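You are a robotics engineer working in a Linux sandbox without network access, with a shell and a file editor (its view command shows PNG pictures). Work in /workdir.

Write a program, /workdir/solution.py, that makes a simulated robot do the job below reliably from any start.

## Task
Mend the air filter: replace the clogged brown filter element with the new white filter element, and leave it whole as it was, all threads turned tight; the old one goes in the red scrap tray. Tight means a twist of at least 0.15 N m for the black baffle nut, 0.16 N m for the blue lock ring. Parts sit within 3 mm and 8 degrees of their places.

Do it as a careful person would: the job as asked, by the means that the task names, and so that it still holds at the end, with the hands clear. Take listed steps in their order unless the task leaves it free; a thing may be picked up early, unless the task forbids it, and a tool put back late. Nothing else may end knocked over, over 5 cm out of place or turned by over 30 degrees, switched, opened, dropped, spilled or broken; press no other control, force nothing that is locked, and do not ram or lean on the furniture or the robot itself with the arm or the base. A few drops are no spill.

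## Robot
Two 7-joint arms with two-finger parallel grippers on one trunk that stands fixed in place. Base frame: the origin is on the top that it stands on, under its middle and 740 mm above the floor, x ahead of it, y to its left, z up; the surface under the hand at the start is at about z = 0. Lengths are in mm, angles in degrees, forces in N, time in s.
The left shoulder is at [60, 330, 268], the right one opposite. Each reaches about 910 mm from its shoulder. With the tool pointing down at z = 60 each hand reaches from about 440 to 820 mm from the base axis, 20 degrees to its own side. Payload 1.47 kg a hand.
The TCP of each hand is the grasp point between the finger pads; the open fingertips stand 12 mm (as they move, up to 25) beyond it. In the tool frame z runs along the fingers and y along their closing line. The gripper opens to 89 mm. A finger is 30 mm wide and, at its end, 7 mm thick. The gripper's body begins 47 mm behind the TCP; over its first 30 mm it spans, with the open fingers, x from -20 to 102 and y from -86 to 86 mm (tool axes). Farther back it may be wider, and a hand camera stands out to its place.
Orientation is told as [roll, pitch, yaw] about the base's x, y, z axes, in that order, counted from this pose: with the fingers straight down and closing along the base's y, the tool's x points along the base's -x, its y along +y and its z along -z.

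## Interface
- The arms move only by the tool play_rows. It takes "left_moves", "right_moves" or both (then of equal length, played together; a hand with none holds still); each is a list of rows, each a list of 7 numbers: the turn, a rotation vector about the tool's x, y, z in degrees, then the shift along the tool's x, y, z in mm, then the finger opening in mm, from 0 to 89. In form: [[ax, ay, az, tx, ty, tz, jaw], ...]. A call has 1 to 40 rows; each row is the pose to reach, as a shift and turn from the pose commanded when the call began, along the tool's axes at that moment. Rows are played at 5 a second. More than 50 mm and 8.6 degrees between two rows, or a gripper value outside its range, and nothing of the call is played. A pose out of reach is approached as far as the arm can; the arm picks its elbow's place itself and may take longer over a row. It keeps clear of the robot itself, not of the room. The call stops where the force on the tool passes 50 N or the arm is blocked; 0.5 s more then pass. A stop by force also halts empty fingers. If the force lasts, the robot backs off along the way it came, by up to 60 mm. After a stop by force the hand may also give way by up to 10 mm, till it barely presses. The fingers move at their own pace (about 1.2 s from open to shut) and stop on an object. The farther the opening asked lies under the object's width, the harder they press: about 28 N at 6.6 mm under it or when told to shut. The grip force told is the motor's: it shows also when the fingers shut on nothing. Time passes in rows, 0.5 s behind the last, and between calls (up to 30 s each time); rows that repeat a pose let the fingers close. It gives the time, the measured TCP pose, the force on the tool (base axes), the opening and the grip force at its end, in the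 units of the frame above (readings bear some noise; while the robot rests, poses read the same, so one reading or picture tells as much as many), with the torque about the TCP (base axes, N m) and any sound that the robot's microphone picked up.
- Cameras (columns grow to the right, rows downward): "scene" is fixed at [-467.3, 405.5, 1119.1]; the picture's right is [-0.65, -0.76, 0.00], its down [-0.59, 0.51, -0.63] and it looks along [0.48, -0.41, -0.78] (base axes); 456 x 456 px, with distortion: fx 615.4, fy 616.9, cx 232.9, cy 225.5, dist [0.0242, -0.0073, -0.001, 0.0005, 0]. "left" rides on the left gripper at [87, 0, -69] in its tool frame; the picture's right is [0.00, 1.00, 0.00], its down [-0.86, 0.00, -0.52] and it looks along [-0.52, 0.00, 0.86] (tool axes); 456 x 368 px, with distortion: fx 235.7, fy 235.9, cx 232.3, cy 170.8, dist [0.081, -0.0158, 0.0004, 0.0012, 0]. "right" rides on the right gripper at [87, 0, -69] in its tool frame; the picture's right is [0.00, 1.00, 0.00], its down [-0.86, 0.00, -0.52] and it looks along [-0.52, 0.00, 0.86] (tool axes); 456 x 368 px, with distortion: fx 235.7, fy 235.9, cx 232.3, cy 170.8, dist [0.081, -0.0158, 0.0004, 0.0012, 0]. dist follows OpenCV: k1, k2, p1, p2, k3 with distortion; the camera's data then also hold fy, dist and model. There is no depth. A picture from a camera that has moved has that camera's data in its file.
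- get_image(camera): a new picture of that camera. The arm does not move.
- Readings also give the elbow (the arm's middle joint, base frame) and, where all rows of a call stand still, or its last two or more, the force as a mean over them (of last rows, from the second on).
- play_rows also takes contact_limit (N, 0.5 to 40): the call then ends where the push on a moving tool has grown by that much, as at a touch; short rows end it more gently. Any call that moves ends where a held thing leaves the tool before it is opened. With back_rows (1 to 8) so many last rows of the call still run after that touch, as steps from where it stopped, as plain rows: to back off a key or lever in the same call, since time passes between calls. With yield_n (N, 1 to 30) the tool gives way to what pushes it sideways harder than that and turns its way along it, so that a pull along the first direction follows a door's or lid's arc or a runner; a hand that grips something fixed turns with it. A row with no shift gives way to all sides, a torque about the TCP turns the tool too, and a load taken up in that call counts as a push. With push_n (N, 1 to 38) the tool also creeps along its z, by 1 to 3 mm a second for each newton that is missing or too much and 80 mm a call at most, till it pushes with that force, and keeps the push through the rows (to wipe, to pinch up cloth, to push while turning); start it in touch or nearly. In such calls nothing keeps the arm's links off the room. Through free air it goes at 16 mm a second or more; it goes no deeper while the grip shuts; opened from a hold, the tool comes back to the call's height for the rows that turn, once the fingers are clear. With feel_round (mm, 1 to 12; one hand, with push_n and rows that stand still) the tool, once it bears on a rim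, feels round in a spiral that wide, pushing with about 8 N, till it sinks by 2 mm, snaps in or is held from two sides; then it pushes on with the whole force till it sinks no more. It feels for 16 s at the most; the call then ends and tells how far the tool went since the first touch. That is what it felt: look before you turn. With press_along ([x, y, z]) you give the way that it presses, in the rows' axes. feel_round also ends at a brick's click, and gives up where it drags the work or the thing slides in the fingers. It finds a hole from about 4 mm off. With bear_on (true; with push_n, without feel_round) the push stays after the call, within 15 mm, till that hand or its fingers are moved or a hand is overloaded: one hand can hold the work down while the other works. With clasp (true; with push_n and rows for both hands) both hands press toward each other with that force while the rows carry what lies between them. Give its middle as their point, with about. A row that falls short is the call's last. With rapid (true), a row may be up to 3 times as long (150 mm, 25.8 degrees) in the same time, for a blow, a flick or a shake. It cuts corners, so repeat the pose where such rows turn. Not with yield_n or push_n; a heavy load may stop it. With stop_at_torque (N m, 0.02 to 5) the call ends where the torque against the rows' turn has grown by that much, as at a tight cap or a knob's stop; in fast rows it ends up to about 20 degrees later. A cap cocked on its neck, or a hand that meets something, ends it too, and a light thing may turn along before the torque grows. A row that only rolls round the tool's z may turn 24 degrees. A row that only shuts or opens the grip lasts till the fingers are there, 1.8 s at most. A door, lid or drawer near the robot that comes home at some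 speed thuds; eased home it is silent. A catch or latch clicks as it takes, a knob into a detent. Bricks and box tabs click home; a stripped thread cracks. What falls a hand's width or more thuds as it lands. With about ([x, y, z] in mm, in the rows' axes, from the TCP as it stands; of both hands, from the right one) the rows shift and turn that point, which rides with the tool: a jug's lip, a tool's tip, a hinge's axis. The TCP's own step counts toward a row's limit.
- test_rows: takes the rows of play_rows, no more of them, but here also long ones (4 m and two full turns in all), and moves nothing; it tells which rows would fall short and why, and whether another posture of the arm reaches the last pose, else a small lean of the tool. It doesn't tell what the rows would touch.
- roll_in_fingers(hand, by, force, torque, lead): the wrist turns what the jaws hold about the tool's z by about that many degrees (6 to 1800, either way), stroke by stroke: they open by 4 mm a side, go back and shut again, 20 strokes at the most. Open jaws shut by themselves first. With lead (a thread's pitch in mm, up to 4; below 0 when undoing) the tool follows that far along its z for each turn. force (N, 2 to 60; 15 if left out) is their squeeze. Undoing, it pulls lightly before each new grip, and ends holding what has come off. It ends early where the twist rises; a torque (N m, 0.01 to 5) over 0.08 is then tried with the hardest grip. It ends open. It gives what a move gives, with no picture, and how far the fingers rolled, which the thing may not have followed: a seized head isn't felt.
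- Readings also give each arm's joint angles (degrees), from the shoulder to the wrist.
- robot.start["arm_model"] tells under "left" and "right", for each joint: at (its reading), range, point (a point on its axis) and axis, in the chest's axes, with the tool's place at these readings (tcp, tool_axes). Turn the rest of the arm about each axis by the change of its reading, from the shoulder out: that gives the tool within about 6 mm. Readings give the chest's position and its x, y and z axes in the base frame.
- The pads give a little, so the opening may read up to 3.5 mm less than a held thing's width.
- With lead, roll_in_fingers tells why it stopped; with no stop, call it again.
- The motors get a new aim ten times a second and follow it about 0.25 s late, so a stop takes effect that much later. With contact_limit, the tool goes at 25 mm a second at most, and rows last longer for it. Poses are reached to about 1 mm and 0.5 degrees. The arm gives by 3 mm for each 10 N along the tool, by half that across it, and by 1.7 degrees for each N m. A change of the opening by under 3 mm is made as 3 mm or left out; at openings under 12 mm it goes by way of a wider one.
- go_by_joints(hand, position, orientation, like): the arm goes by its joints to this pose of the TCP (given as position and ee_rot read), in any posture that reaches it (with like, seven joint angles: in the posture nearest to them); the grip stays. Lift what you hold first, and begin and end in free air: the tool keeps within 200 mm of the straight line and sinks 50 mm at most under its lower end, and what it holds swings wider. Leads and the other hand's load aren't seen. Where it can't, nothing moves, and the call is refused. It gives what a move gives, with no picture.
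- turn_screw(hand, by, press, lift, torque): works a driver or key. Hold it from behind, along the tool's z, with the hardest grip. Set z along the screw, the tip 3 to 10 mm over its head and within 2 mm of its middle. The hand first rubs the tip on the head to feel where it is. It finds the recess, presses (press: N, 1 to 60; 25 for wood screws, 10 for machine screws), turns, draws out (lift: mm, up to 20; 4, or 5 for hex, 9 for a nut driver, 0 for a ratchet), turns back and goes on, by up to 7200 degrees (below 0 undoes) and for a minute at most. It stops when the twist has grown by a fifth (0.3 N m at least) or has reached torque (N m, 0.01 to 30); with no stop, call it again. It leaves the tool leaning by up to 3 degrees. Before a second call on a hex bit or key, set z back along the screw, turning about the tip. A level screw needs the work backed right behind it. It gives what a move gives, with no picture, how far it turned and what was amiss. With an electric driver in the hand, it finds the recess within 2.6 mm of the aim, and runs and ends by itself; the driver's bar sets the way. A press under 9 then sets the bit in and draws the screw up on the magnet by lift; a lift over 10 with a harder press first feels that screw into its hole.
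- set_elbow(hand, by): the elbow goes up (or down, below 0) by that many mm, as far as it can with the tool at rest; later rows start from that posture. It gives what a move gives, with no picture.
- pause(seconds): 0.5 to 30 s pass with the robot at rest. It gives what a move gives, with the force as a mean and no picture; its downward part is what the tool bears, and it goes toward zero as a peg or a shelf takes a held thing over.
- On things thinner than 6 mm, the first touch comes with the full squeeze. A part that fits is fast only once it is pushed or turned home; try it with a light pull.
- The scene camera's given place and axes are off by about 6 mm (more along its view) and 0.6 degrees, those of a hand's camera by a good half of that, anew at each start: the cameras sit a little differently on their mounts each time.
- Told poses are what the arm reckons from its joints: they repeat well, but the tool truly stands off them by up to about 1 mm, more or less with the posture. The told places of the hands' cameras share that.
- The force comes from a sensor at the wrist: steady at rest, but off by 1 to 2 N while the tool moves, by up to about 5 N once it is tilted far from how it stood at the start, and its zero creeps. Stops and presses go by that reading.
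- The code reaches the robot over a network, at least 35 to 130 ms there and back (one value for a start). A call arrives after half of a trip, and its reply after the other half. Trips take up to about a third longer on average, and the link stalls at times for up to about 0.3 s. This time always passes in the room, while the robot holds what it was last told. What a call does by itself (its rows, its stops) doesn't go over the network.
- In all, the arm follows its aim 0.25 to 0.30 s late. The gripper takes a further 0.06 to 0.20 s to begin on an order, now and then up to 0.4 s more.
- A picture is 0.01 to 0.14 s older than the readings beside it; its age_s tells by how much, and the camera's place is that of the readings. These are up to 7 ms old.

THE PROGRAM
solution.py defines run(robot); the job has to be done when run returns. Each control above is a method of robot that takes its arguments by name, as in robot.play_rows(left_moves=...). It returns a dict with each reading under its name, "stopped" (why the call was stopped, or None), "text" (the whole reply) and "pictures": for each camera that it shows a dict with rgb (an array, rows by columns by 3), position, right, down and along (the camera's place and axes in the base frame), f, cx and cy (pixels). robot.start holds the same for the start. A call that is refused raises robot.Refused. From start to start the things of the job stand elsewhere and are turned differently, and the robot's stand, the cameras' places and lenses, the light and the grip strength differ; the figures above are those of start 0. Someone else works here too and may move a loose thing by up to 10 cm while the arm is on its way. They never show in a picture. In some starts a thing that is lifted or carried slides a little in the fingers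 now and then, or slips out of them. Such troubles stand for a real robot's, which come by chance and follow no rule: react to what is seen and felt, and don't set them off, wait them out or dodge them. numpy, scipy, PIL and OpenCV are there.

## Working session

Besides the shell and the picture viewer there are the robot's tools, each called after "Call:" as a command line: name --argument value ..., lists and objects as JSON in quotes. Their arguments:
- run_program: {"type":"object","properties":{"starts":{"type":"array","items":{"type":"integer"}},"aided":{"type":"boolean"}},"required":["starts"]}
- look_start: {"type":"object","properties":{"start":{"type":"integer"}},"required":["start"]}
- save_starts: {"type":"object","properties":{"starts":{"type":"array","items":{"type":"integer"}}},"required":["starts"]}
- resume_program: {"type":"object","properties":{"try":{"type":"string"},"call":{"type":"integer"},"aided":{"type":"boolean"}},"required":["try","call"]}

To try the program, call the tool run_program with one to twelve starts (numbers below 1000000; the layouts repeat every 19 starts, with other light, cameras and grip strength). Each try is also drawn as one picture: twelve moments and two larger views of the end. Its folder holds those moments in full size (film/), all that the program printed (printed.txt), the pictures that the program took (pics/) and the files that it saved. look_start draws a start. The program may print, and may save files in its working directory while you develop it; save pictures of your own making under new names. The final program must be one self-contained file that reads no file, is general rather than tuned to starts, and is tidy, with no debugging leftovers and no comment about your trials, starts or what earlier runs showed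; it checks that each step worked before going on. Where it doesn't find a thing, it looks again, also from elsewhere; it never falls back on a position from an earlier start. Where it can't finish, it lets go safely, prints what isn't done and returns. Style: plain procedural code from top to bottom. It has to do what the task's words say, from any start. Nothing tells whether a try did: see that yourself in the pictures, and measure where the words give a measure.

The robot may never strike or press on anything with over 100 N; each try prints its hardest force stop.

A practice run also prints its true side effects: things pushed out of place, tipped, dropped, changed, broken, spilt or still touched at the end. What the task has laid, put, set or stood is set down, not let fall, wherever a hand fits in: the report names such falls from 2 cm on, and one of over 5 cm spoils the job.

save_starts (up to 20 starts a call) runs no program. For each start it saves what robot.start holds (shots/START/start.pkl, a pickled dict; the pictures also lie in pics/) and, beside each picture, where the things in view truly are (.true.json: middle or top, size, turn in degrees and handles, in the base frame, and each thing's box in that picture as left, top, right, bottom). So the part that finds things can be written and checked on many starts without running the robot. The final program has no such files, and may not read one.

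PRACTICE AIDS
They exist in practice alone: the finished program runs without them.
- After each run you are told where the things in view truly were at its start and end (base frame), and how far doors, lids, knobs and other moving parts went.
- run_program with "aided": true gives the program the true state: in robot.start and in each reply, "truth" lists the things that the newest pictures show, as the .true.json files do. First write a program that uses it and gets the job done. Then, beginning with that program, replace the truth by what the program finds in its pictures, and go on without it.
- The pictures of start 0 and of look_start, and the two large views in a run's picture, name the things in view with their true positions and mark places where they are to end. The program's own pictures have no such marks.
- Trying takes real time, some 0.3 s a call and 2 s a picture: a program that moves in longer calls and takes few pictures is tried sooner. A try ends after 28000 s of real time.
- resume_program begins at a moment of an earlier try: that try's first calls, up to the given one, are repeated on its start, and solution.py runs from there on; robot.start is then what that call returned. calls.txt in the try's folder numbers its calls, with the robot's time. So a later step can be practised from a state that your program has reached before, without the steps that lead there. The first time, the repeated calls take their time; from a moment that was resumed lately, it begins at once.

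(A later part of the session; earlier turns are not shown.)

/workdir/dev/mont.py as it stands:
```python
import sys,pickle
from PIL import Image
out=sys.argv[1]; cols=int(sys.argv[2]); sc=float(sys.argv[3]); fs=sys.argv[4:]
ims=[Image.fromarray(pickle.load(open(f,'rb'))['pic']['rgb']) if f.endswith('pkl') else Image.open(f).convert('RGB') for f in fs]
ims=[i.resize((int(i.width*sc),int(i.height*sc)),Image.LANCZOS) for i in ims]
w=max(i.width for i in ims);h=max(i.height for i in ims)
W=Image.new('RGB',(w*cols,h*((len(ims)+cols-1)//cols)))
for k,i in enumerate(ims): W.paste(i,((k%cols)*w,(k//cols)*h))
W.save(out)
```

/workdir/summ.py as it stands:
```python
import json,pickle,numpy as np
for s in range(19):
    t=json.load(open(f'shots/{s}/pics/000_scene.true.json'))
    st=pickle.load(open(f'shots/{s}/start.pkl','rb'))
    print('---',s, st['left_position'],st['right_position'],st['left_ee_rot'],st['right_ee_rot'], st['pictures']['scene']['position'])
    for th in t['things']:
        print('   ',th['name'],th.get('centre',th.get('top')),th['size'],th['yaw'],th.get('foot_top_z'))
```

Call:
run_program --starts '[8]' --aided true

```text
start 8: the program ran to its end; ended at 47 s after 163 calls; force stops 0; side effects: none; picture: runs/015_start8/film.png
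truly, at the start (base frame, mm): new white filter element middle [137.0, -54.0, 18.0], turned -65.0 degrees; clear filter bowl middle [140.0, -220.0, 95.0], turned -90.0 degrees; grey bowl guard middle [140.0, -220.0, 90.0], turned -90.0 degrees; black baffle nut middle [140.0, -220.0, 95.0], turned -90.0 degrees; blue lock ring middle [140.0, -220.0, 61.0], turned -90.0 degrees; scrap top [244.0, 218.0, 4.0], turned -134.0 degrees; leaflet middle [392.0, -267.0, 133.0], turned -79.0 degrees
truly, at the end (base frame, mm): new white filter element middle [137.0, -54.0, 18.0], turned -65.0 degrees; clear filter bowl middle [140.0, -220.0, 95.0], turned -90.0 degrees; grey bowl guard middle [140.0, -220.0, 90.0], turned -90.0 degrees; black baffle nut middle [140.0, -220.0, 95.0], turned -90.0 degrees; blue lock ring middle [140.0, -220.0, 61.0], turned -90.0 degrees; scrap top [244.0, 218.0, 4.0], turned -134.0 degrees; leaflet middle [392.0, -267.0, 133.0], turned -79.0 degrees; red scrap tray middle [244.0, 218.0, 18.0], turned -134.0 degrees
-50 [-48.0, -8.4, -1.8, 94.4, -0.1, 94.3, 130.3] [65.2, -338.0, 565.9]
 vert . . . . . . . . . . . . . . . . . . . . . . .
left hand would fall short: row 4, 5 (row 4: the arm would meet the other arm; short by 60.0 mm and 0.0 degrees; no clear posture reaches the last pose from here; it does with the tool turned by [0.0, 30.0, 0.0] degrees about the base axes)
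 ring . . . . . . . . . . . . . . .
-90 [-86.4, -8.5, -3.1, 94.4, -0.3, 94.3, 90.6] [58.0, -338.9, 566.0]
 vert . . . . . . . . . . . . . . . . . . . . . . .
left hand would fall short: row 4, 5 (row 4: the arm would meet the other arm; short by 26.0 mm and 0.0 degrees; no clear posture reaches the last pose from here; it does with the tool turned by [0.0, 15.0, 0.0] degrees about the base axes)
 ring . . . . . 15 30 45 . 75 . 105 120 135 .
-130 [-124.5, -8.6, -4.8, 94.6, -0.6, 94.2, 50.8] [52.0, -334.0, 566.1]
 vert . . . . 0 . . . . . . 105 . . . . 180 . . . . 255 270
left hand would fall short: row 3, 4, 5 (row 3: joint 7 at its end (1 is at the shoulder); short by 0.0 mm and 9.0 degrees; another posture of the arm reaches the last pose)
 ring . . . -15 0 15 30 45 60 75 90 105 120 135 .
1.0 [[-0.3 -0.5 -0.2 -0.2 -0.2 -0.5 -0.5 -0.2 -0.5  0.1 -0.4 -0.2]
 [ 0.2  0.7 -0.2  0.1 -0.1  0.9 -0.   0.1 -0.3 -0.   0.3 -0.3]
 [ 0.4  0.1  0.  -0.1 -0.4  0.6  0.3  0.3  0.1  0.2  0.  -0.1]]
2.0 [[-0.3 -0.7 -0.3 -0.4 -0.8  0.3 -0.2 -0.4 -0.1 -0.2  0.  -1.2]
 [ 0.4 -0.3  0.1  0.2 -0.   0.3  0.   0.5  0.7  0.6  0.1  0.4]
 [-0.4  0.9  0.2  0.3  0.2  0.1 -0.4  0.4  0.5  0.2  0.1  0.2]]
4.0 [[-0.6 -0.1 -0.5 -0.5  0.  -0.9 -1.  -0.4 -0.5 -0.6 -0.5 -0.5]
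 [ 0.1  0.7  0.   0.   0.6  0.  -0.1  0.2  0.   0.9  0.1  0.7]
 [ 0.5  0.1 -0.1  0.4 -0.5 -0.1  0.1  0.1  0.6 -0.4  0.   0. ]]
```

```bash
cd /workdir; d=$(ls -d runs/* | tail -1); python3 dev/mont.py /tmp/m.png 4 1 $d/sc-50.pkl $d/sc-90.pkl $d/sc-130.pkl runs/014_start4/scene.pkl runs/014_start4/survey?.pkl runs/014_start8/survey?.pkl
```

```text
(no output)
```

View /tmp/m.png

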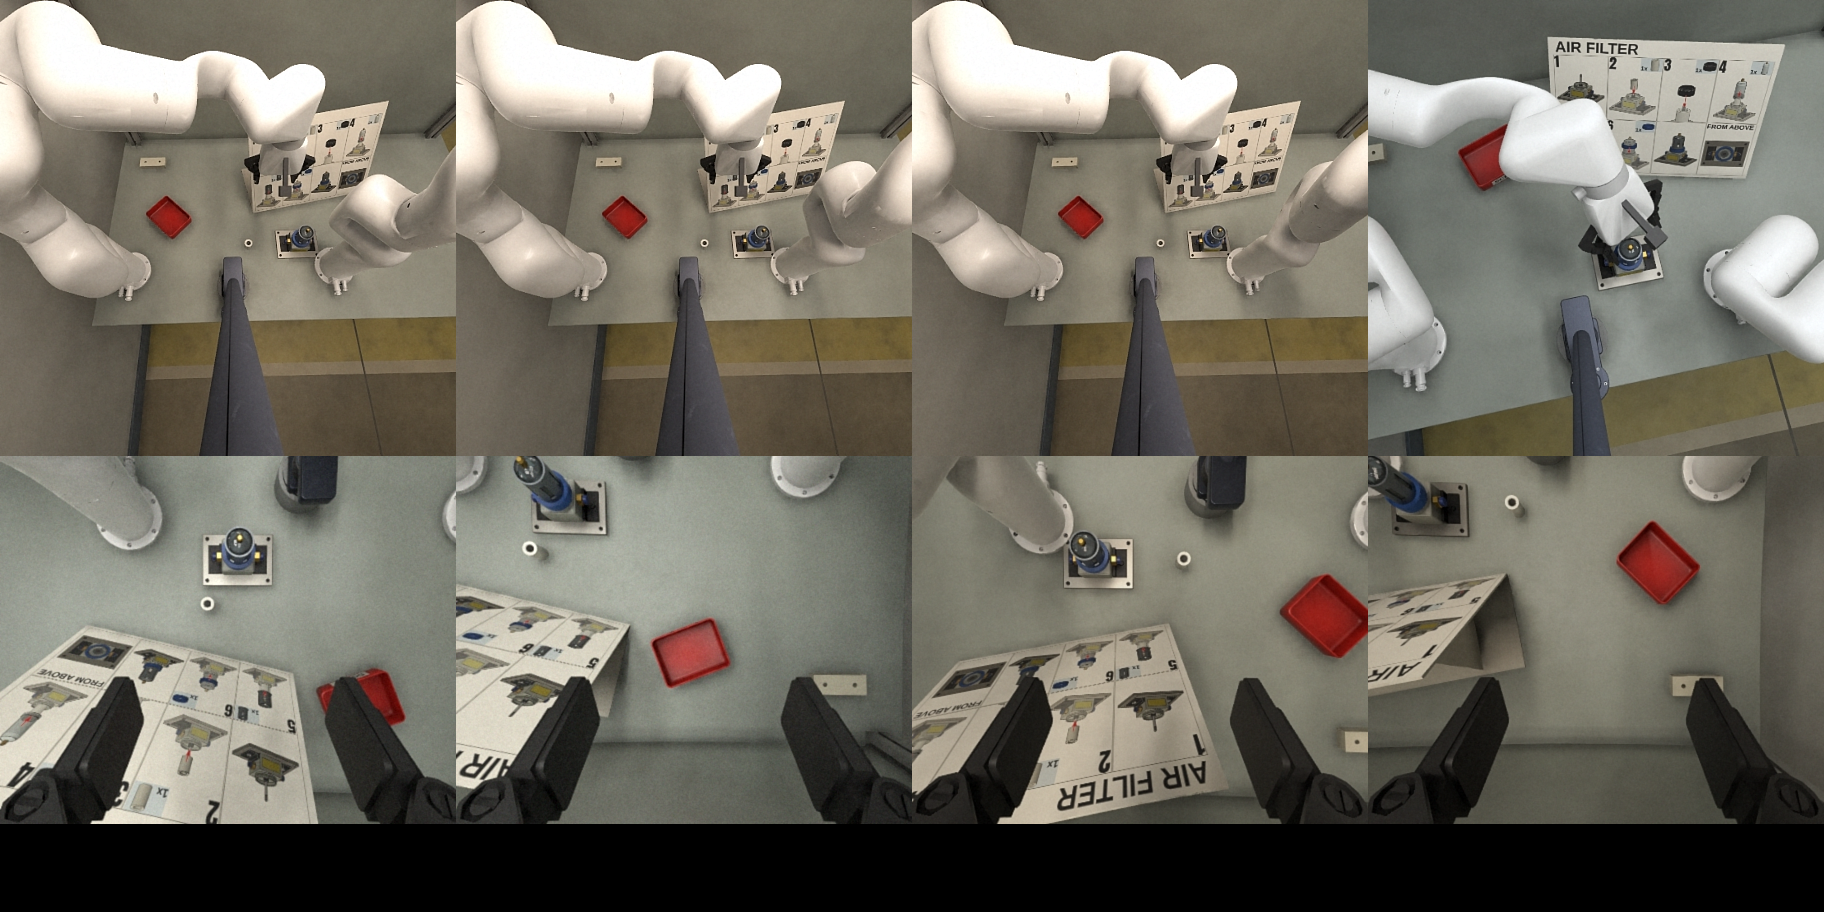

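```bash
cd /workdir; cat > dev/crop.py <<'E'
import sys,pickle
from PIL import Image
# crop.py out cols scale w h  file:cx:cy ...
out=sys.argv[1]; cols=int(sys.argv[2]); sc=int(sys.argv[3]); w=int(sys.argv[4]); h=int(sys.argv[5]); ims=[]
for a in sys.argv[6:]:
    f,cx,cy=a.split(':'); cx=int(cx); cy=int(cy)
    i=Image.fromarray(pickle.load(open(f,'rb'))['pic']['rgb']) if f.endswith('pkl') else Image.open(f).convert('RGB')
    ims.append(i.crop((cx-w//2,cy-h//2,cx+w//2,cy+h//2)).point(lambda v:int(255*(v/255)**0.7)).resize((w*sc,h*sc),Image.BICUBIC))
W=Image.new('RGB',(w*sc*cols,h*sc*((len(ims)+cols-1)//cols)))
for k,i in enumerate(ims): W.paste(i,((k%cols)*w*sc,(k//cols)*h*sc))
W.save(out)
E
python3 dev/crop.py /tmp/m.png 4 3 140 170 runs/013_start0/over.pkl:234:215 runs/013_start0/left.pkl:234:150 runs/006_start0/bowldown.pkl:234:225 runs/006_start0/bowlleft.pkl:234:150 runs/008_start0/nutdown.pkl:234:215 runs/008_start0/studside.pkl:234:190 runs/009_start0/newover.pkl:234:185 runs/009_start0/newleft.pkl:234:150
```

```text
(no output)
```

View /tmp/m.png

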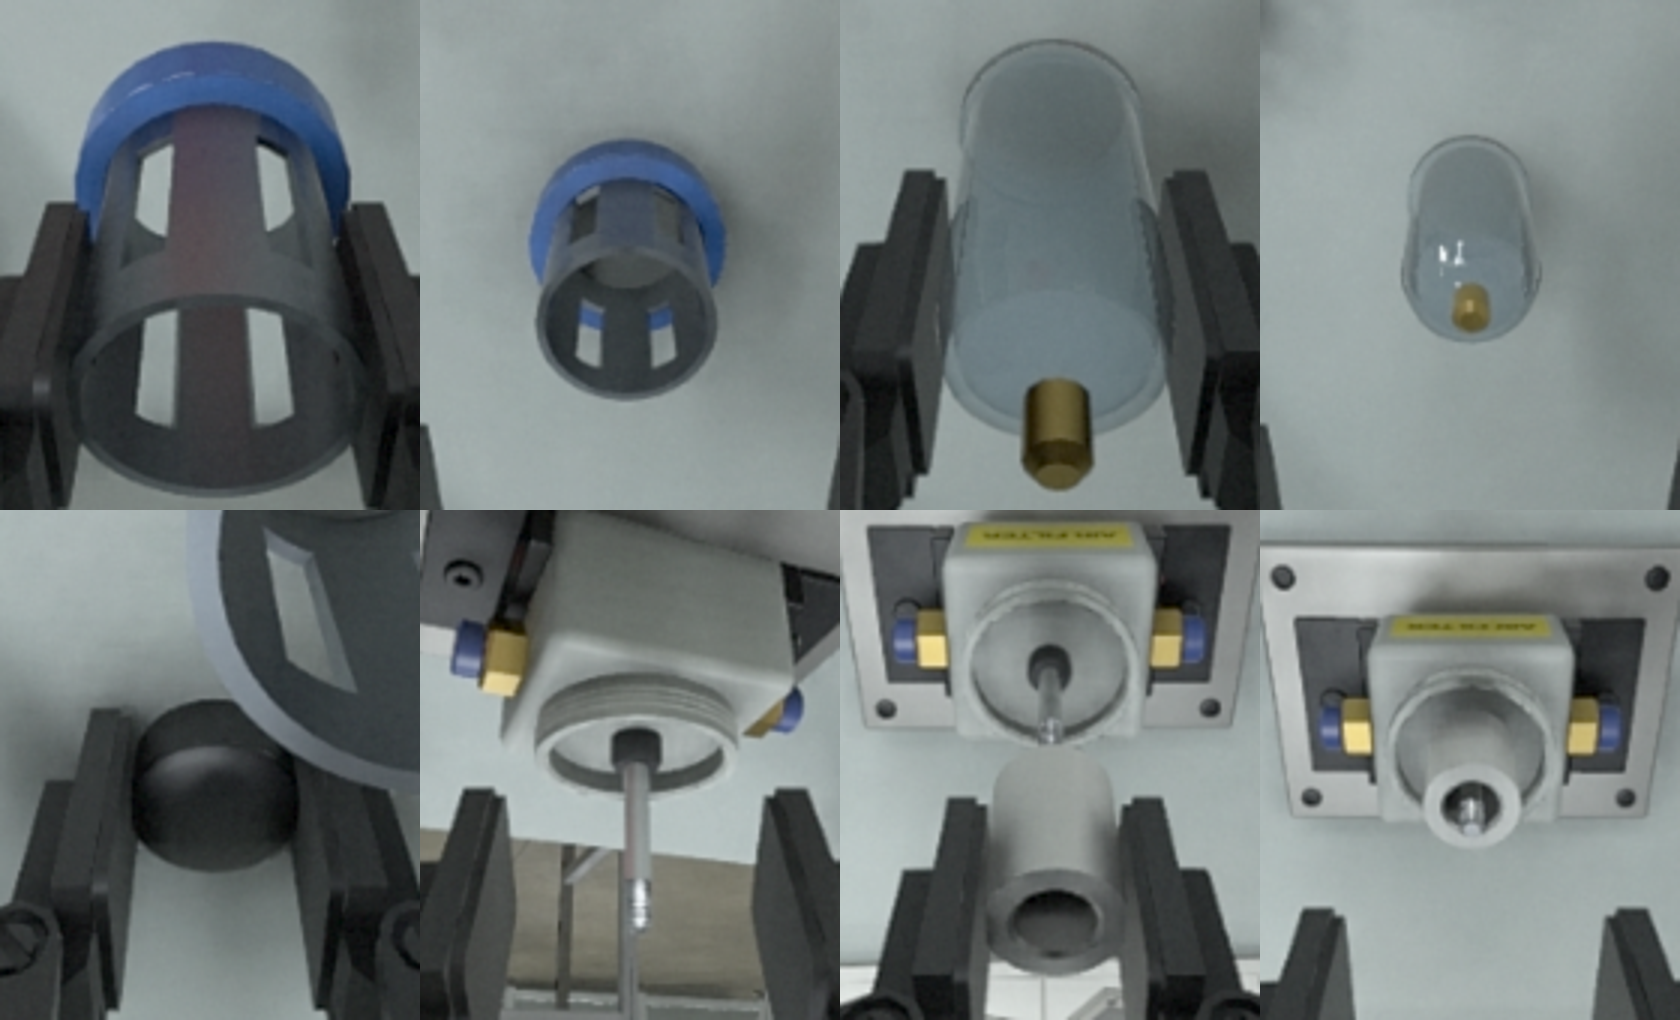

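```bash
cd /workdir; ls; ls dev runs; cat dev/lib2.py; cat dev/mont.py dev/crop.py; python summ.py 2>/dev/null | head -40
```

```text
dev
pics
runs
shots
solution.py
start0
summ.py
dev:
crop.py
e1.py
e10.py
e11.py
e12.py
e13.py
e2.py
e3.py
e4.py
e5.py
e6.py
e7.py
e8.py
e9.py
lib0.py
lib1.py
lib2.py
mont.py

runs:
002_start0
003_start0
004_start0
005_start0
006_start0
007_start0
008_start0
009_start0
010_start0
011_start0
012_start0
013_start0
014_start4
014_start6
014_start8
014_start9
015_start8
import numpy as np, cv2, pickle
from scipy.spatial.transform import Rotation as Rot
np.set_printoptions(precision=2,suppress=True,linewidth=200)
R0=np.diag([-1.,1.,-1.]); UP=np.array([0,0,1.])
S={}
def rot(rpy): return Rot.from_euler('xyz',rpy,degrees=True).as_matrix()@R0
def pose(h='left'):
    r=S['r']; return np.array(r[h+'_position'],float), rot(r[h+'_ee_rot'])
def sync(h='left'): S[h]=pose(h)
def note(r,tag='',h='left'):
    if 'left_position' in r: S['r']=r
    if tag is None and not r.get('stopped'): return r
    p,R=pose(h); pc,Rc=S[h]
    print(tag,'t',r.get('time_s'),'p',r.get(h+'_position'),r.get(h+'_ee_rot'),'err',p-pc,Rot.from_matrix(R@Rc.T).as_rotvec(degrees=True),'F',r.get(h+'_contact_force'),'T',r.get(h+'_torque'),'w',r.get(h+'_gripper_width'),r.get(h+'_grasp_force'),'q',np.round(r.get(h+'_joint angles')).astype(int) if S.get('q') else '',str(r.get('stopped') or '')[:130])
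    ex=[l for l in r['text'].split('\n') if not l.startswith(('left_','right_','time_s','chest','left joints','right joints','stopped in row','head pan'))]
    if ex: print('    |',' / '.join(ex))
    return r
def play(poses,jaw,h='left',tag=None,**kw):
    jaws=jaw if np.ndim(jaw) else [jaw]*len(poses)
    for i in range(0,len(poses),40):
        p0,Rc=S[h]
        ch=poses[i:i+40]
        rows=[[*map(float,Rot.from_matrix(Rc.T@R).as_rotvec(degrees=True)),*map(float,Rc.T@(p-p0)),float(j)] for (p,R),j in zip(ch,jaws[i:i+40])]
        r=S['robot'].play_rows(**{h+'_moves':rows},**kw)
        S[h]=ch[-1]
        note(r,tag,h)
        if r['stopped'] or 'out of reach' in r['text'] or 'push_n' in kw or 'yield_n' in kw:
            if tag is None: print('   ',r['text'].split('\n')[-1])
            sync(h); break
    return r
def line(p,R,h='left',step=40,astep=8):
    p0,Rc=S[h]; p=np.array(p,float)
    rv=Rot.from_matrix(R@Rc.T).as_rotvec()
    n=int(max(1,np.ceil(np.linalg.norm(p-p0)/step),np.ceil(np.degrees(np.linalg.norm(rv))/astep)))
    return [(p0+(p-p0)*k/n,Rot.from_rotvec(rv*k/n).as_matrix()@Rc) for k in range(1,n+1)]
def go(p,R,jaw,step=40,astep=8,tag=None,h='left',**kw):
    return play(line(p,R,h,step,astep),jaw,h,tag,**kw)
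def grip(jaw,tag=None,h='left'): return play([S[h]],jaw,h,tag)
def pause(s=0.5,tag='pause'): return note(S['robot'].pause(seconds=s),tag)
def snap(name,cam='left'):
    r=S['robot'].get_image(camera=cam); pic=r['pictures'][cam]
    pickle.dump({'pic':pic,'r':{k:v for k,v in S['r'].items() if k!='pictures'},'truth':r.get('truth')},open(name+'.pkl','wb'))
    S['truth']=r.get('truth')
    return pic
def truth(name,lst=None):
    for t in (lst or S['robot'].start['truth']):
        if name in t['name']: return t
def tell(name,tag=''):
    t=truth(name,S['truth']); print('  TRUTH',tag,t and {k:t.get(k) for k in ('name','centre','yaw','tilt','foot_top_z')})
def init(robot):
    S['robot']=robot; S['r']=robot.start; sync('left'); sync('right')
def ringpose(c,az,zt=62.0,th=30.,ut=-3.):
    R=rot([0,th,az]); u=np.array([np.cos(np.radians(az)),np.sin(np.radians(az)),0])
    return np.array([c[0],c[1],zt])+u*ut-R[:,2]*21.2, R
def down(p,R,jaw,dz,lim=4,tag='down',step=4):
    return go(np.array(p)-[0,0,dz],R,jaw,step=step,contact_limit=lim,tag=tag)
def settle(p,R,jaw,tol=0.3,tag=None):
    p=np.array(p,float)
    for k in range(4):
        q,Q=pose(); e=p-q; a=Rot.from_matrix(R@Q.T).as_rotvec()
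        if np.abs(e).max()<tol and np.degrees(np.abs(a).max())<0.3: break
        pc,Rc=S['left']
        play([(pc+e,Rot.from_rotvec(a).as_matrix()@Rc)],jaw)
    if tag: print(tag,'settled',k,p-pose()[0])
    S['left']=(p,R)
def path(p,yaw,pitch,jaw,step=40,astep=8,**kw):
    p0,y0,t0=S['c']; p=np.array(p,float)
    n=int(max(1,np.ceil(np.linalg.norm(p-p0)/step),np.ceil(np.hypot(yaw-y0,pitch-t0)/astep)))
    r=play([(p0+(p-p0)*k/n,rot([0,t0+(pitch-t0)*k/n,y0+(yaw-y0)*k/n])) for k in range(1,n+1)],jaw,**kw)
    S['c']=(S['left'][0],yaw,pitch); return r
def test(poses):
    p0,Rc=S['left']
    rows=[[*map(float,Rot.from_matrix(Rc.T@R).as_rotvec(degrees=True)),*map(float,Rc.T@(p-p0)),60.] for (p,R) in poses]
    r=S['robot'].test_rows(left_moves=rows); return r
import sys,pickle
from PIL import Image
out=sys.argv[1]; cols=int(sys.argv[2]); sc=float(sys.argv[3]); fs=sys.argv[4:]
ims=[Image.fromarray(pickle.load(open(f,'rb'))['pic']['rgb']) if f.endswith('pkl') else Image.open(f).convert('RGB') for f in fs]
ims=[i.resize((int(i.width*sc),int(i.height*sc)),Image.LANCZOS) for i in ims]
w=max(i.width for i in ims);h=max(i.height for i in ims)
W=Image.new('RGB',(w*cols,h*((len(ims)+cols-1)//cols)))
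for k,i in enumerate(ims): W.paste(i,((k%cols)*w,(k//cols)*h))
W.save(out)
import sys,pickle
from PIL import Image
# crop.py out cols scale w h  file:cx:cy ...
out=sys.argv[1]; cols=int(sys.argv[2]); sc=int(sys.argv[3]); w=int(sys.argv[4]); h=int(sys.argv[5]); ims=[]
for a in sys.argv[6:]:
    f,cx,cy=a.split(':'); cx=int(cx); cy=int(cy)
    i=Image.fromarray(pickle.load(open(f,'rb'))['pic']['rgb']) if f.endswith('pkl') else Image.open(f).convert('RGB')
    ims.append(i.crop((cx-w//2,cy-h//2,cx+w//2,cy+h//2)).point(lambda v:int(255*(v/255)**0.7)).resize((w*sc,h*sc),Image.BICUBIC))
W=Image.new('RGB',(w*sc*cols,h*sc*((len(ims)+cols-1)//cols)))
for k,i in enumerate(ims): W.paste(i,((k%cols)*w*sc,(k//cols)*h*sc))
W.save(out)
--- 0 [388.6, -48.1, 334.6] [418.3, -486.4, 371.6] [0.0, 0.0, 0.0] [0.0, 0.0, 0.0] [-467.3  405.5 1119.1]
    new white filter element [247.0, -98.0, 18.0] [25.0, 24.0, 36.0] -4.0 [0.0, 36.0]
    clear filter bowl [140.0, -120.0, 95.0] [42.0, 42.0, 86.0] -90.0 [52.0, 138.0]
    grey bowl guard [140.0, -120.0, 90.0] [50.0, 49.0, 58.0] -90.0 [61.0, 119.0]
    black baffle nut [140.0, -120.0, 95.0] [30.0, 30.0, 14.0] -90.0 [88.0, 102.0]
    blue lock ring [140.0, -120.0, 61.0] [58.0, 58.0, 16.0] -90.0 [53.0, 69.0]
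    scrap [144.0, 73.0, 4.0] [124.0, 94.0] -132.0 None
    leaflet [420.0, -219.0, 133.0] [420.0, 193.0, 265.0] -89.0 [0.0, 265.0]
    red scrap tray [144.0, 73.0, 18.0] [130.0, 100.0, 35.0] -132.0 [0.0, 35.0]
--- 1 [391.6, 18.3, 414.5] [292.9, -259.9, 417.7] [0.1, 0.0, 0.0] [0.0, 0.0, 0.0] [-207.4 -125.4 1055.2]
    new white filter element [121.0, -110.0, 18.0] [25.0, 24.0, 36.0] -116.0 [0.0, 36.0]
    clear filter bowl [190.0, -170.0, 95.0] [42.0, 42.0, 86.0] -90.0 [52.0, 138.0]
    grey bowl guard [190.0, -170.0, 90.0] [50.0, 49.0, 58.0] -90.0 [61.0, 119.0]
    black baffle nut [190.0, -170.0, 95.0] [30.0, 30.0, 14.0] -90.0 [88.0, 102.0]
    blue lock ring [190.0, -170.0, 61.0] [58.0, 58.0, 16.0] -90.0 [53.0, 69.0]
    scrap [305.0, 233.0, 4.0] [124.0, 94.0] -92.0 None
    leaflet [429.0, -246.0, 133.0] [420.0, 193.0, 265.0] -75.0 [0.0, 265.0]
--- 2 [369.1, 131.1, 402.2] [392.5, -245.7, 332.7] [0.1, 0.0, 0.0] [-0.1, 0.0, -0.1] [-259.  -970.3 1503.4]
    new white filter element [274.0, 62.0, 18.0] [25.0, 24.0, 36.0] -33.0 [0.0, 36.0]
    clear filter bowl [140.0, -120.0, 95.0] [42.0, 42.0, 86.0] -90.0 [52.0, 138.0]
    grey bowl guard [140.0, -120.0, 90.0] [50.0, 49.0, 58.0] -90.0 [61.0, 119.0]
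    black baffle nut [140.0, -120.0, 95.0] [30.0, 30.0, 14.0] -90.0 [88.0, 102.0]
    blue lock ring [140.0, -120.0, 61.0] [58.0, 58.0, 16.0] -90.0 [53.0, 69.0]
    scrap [386.0, 202.0, 4.0] [124.0, 94.0] -121.0 None
    leaflet [406.0, -256.0, 133.0] [420.0, 193.0, 265.0] -75.0 [0.0, 265.0]
    red scrap tray [386.0, 202.0, 18.0] [130.0, 100.0, 35.0] -121.0 [0.0, 35.0]
--- 3 [319.5, -24.4, 414.9] [438.5, -499.2, 379.6] [0.0, 0.0, 0.0] [0.0, 0.0, 0.0] [ -72.6   57.8 1081.3]
    new white filter element [117.0, -51.0, 18.0] [25.0, 24.0, 36.0] -118.0 [0.0, 36.0]
    clear filter bowl [190.0, -170.0, 95.0] [42.0, 42.0, 86.0] -90.0 [52.0, 138.0]
    grey bowl guard [190.0, -170.0, 90.0] [50.0, 49.0, 58.0] -90.0 [61.0, 119.0]
    black baffle nut [190.0, -170.0, 95.0] [30.0, 30.0, 14.0] -90.0 [88.0, 102.0]
    blue lock ring [190.0, -170.0, 61.0] [58.0, 58.0, 16.0] -90.0 [53.0, 69.0]
    clogged brown filter element [190.0, -170.0, 70.0] [25.0, 24.0, 36.0] -90.0 [52.0, 88.0]
    scrap [279.0, 116.0, 4.0] [124.0, 94.0] 158.0 None
    leaflet [474.0, -180.0, 133.0] [420.0, 193.0, 265.0] -89.0 [0.0, 265.0]
    red scrap tray [279.0, 116.0, 18.0] [130.0, 100.0, 35.0] 158.0 [0.0, 35.0]
--- 4 [460.8, 41.4, 344.8] [359.0, -291.7, 332.1] [0.0, 0.0, 0.0] [0.0, 0.0, 0.0] [ -45.8  -18.6 1009.7]
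    new white filter element [228.0, -177.0, 18.0] [25.0, 24.0, 36.0] -44.0 [0.0, 36.0]
    clear filter bowl [140.0, -120.0, 95.0] [42.0, 42.0, 86.0] -90.0 [52.0, 138.0]
    grey bowl guard [140.0, -120.0, 90.0] [50.0, 49.0, 58.0] -90.0 [61.0, 119.0]
```

```bash
cd /workdir; cat solution.py | tail -80; cat start0/pics/000_left.json; ls shots/0 shots/0/pics; cat shots/0/pics/*scene.true.json | head -150
```

```text
        ch=poses[i:i+40]
        rows=[[*map(float,Rot.from_matrix(Rc.T@R).as_rotvec(degrees=True)),*map(float,Rc.T@(p-p0)),float(j)] for (p,R),j in zip(ch,jaws[i:i+40])]
        r=S['robot'].play_rows(**{h+'_moves':rows},**kw)
        S[h]=ch[-1]
        note(r,tag,h)
        if r['stopped'] or 'out of reach' in r['text'] or 'push_n' in kw or 'yield_n' in kw:
            if tag is None: print('   ',r['text'].split('\n')[-1])
            sync(h); break
    return r
def line(p,R,h='left',step=40,astep=8):
    p0,Rc=S[h]; p=np.array(p,float)
    rv=Rot.from_matrix(R@Rc.T).as_rotvec()
    n=int(max(1,np.ceil(np.linalg.norm(p-p0)/step),np.ceil(np.degrees(np.linalg.norm(rv))/astep)))
    return [(p0+(p-p0)*k/n,Rot.from_rotvec(rv*k/n).as_matrix()@Rc) for k in range(1,n+1)]
def go(p,R,jaw,step=40,astep=8,tag=None,h='left',**kw):
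    return play(line(p,R,h,step,astep),jaw,h,tag,**kw)
def grip(jaw,tag=None,h='left'): return play([S[h]],jaw,h,tag)
def pause(s=0.5,tag='pause'): return note(S['robot'].pause(seconds=s),tag)
def snap(name,cam='left'):
    r=S['robot'].get_image(camera=cam); pic=r['pictures'][cam]
    pickle.dump({'pic':pic,'r':{k:v for k,v in S['r'].items() if k!='pictures'},'truth':r.get('truth')},open(name+'.pkl','wb'))
    S['truth']=r.get('truth')
    return pic
def truth(name,lst=None):
    for t in (lst or S['robot'].start['truth']):
        if name in t['name']: return t
def tell(name,tag=''):
    t=truth(name,S['truth']); print('  TRUTH',tag,t and {k:t.get(k) for k in ('name','centre','yaw','tilt','foot_top_z')})
def init(robot):
    S['robot']=robot; S['r']=robot.start; sync('left'); sync('right')
def ringpose(c,az,zt=62.0,th=30.,ut=-3.):
    R=rot([0,th,az]); u=np.array([np.cos(np.radians(az)),np.sin(np.radians(az)),0])
    return np.array([c[0],c[1],zt])+u*ut-R[:,2]*21.2, R
def down(p,R,jaw,dz,lim=4,tag='down',step=4):
    return go(np.array(p)-[0,0,dz],R,jaw,step=step,contact_limit=lim,tag=tag)
def settle(p,R,jaw,tol=0.3,tag=None):
    p=np.array(p,float)
    for k in range(4):
        q,Q=pose(); e=p-q; a=Rot.from_matrix(R@Q.T).as_rotvec()
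        if np.abs(e).max()<tol and np.degrees(np.abs(a).max())<0.3: break
        pc,Rc=S['left']
        play([(pc+e,Rot.from_rotvec(a).as_matrix()@Rc)],jaw)
    if tag: print(tag,'settled',k,p-pose()[0])
    S['left']=(p,R)
def path(p,yaw,pitch,jaw,step=40,astep=8,**kw):
    p0,y0,t0=S['c']; p=np.array(p,float)
    n=int(max(1,np.ceil(np.linalg.norm(p-p0)/step),np.ceil(np.hypot(yaw-y0,pitch-t0)/astep)))
    r=play([(p0+(p-p0)*k/n,rot([0,t0+(pitch-t0)*k/n,y0+(yaw-y0)*k/n])) for k in range(1,n+1)],jaw,**kw)
    S['c']=(S['left'][0],yaw,pitch); return r
def test(poses):
    p0,Rc=S['left']
    rows=[[*map(float,Rot.from_matrix(Rc.T@R).as_rotvec(degrees=True)),*map(float,Rc.T@(p-p0)),60.] for (p,R) in poses]
    r=S['robot'].test_rows(left_moves=rows); return r
def ok(poses):
    t=test(poses)['text']; return 'every row is in reach' in t, t
def run(robot):
    init(robot); S['c']=(S['left'][0],0,0)
    c=np.array(truth('ring')['centre'][:2]+[0.])
    go([330,-560,450],rot([0,0,0]),89,h='right')
    z=S['c'][0][2]
    path([260,-60,max(z,330)],0,0,89); path([260,-120,230],0,0,89)
    for h in (-50,-90,-130):
        p=[60+420*np.cos(np.radians(h)),-330+420*np.sin(np.radians(h)),420]
        r=robot.go_by_joints(hand='right',position=p,orientation=[0,0,0],like=[h,0,0,90,0,90,h+180]); S['r']=r; print(h,r['right_joint angles'],r['right_elbow'])
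        snap(f'sc{h}','scene')
        out=[]; msg=None
        for y in range(-60,271,15):
            o,t=ok([(np.array([260,-120,230.]),rot([0,0,a])) for a in np.linspace(0,y,4)[1:]]+[(c+[0,0,200],rot([0,0,y])),(c+[0,0,96],rot([0,0,y]))]); out.append(str(y) if o else '.'); msg=msg if o else t
        print(' vert',' '.join(out)); print(msg)
        out=[]
        for y in range(-60,151,15):
            o,t=ok([(np.array([260,-120,230.]),rot([0,30,a])) for a in np.linspace(0,y,4)[1:]]+[ringpose(c,y,170),ringpose(c,y)]); out.append(str(y) if o else '.')
        print(' ring',' '.join(out))
    b=np.array([250,-150,200.]); path(b,0,0,89); R=rot([0,0,0])
    rng=np.random.default_rng(0)
    for st in (1.,2.,4.):
        out=[]
        for k in range(12):
            d=np.array([*rng.uniform(-.5,.5,2),-st*(k+1)]); play([(b+d,R)],89); out.append(pose()[0]-b-d)
        print(st,np.round(np.array(out).T,1)); go(b,R,89)
{"position": [301.7, -47.4, 403.5], "right": [0.0004, 1.0, -0.0003], "down": [0.8559, -0.0001, 0.5172], "along": [0.5172, -0.0005, -0.8559], "f": 235.7, "cx": 232.3, "cy": 170.8, "fy": 235.9, "dist": [0.081, -0.0158, 0.0004, 0.0012, 0], "model": "radial", "age_s": 0.044}shots/0:
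pics
start.pkl

shots/0/pics:
000_left.json
000_left.png
000_left.true.json
000_right.json
000_right.png
000_right.true.json
000_scene.json
000_scene.png
000_scene.true.json
{"time_s": 0.0, "things": [{"name": "new white filter element", "centre": [247.0, -98.0, 18.0], "size": [25.0, 24.0, 36.0], "yaw": -4.0, "tilt": 0, "foot_top_z": [0.0, 36.0], "box": [186, 216, 198, 235]}, {"name": "clear filter bowl", "centre": [140.0, -120.0, 95.0], "size": [42.0, 42.0, 86.0], "yaw": -90.0, "tilt": 0, "foot_top_z": [52.0, 138.0], "box": [221, 213, 239, 239]}, {"name": "grey bowl guard", "centre": [140.0, -120.0, 90.0], "size": [50.0, 49.0, 58.0], "yaw": -90.0, "tilt": 0, "foot_top_z": [61.0, 119.0], "box": [219, 212, 240, 243]}, {"name": "black baffle nut", "centre": [140.0, -120.0, 95.0], "size": [30.0, 30.0, 14.0], "yaw": -90.0, "tilt": 0, "foot_top_z": [88.0, 102.0], "box": [223, 220, 237, 235]}, {"name": "blue lock ring", "centre": [140.0, -120.0, 61.0], "size": [58.0, 58.0, 16.0], "yaw": -90.0, "tilt": 0, "foot_top_z": [53.0, 69.0], "box": [216, 229, 244, 249]}, {"name": "scrap", "top": [144.0, 73.0, 4.0], "size": [124.0, 94.0], "yaw": -132.0}, {"name": "leaflet", "centre": [420.0, -219.0, 133.0], "size": [420.0, 193.0, 265.0], "yaw": -89.0, "tilt": 0, "foot_top_z": [0.0, 265.0], "box": [85, 29, 274, 230]}, {"name": "red scrap tray", "centre": [144.0, 73.0, 18.0], "size": [130.0, 100.0, 35.0], "yaw": -132.0, "tilt": 0, "foot_top_z": [0.0, 35.0], "box": [124, 272, 191, 321]}]}
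```

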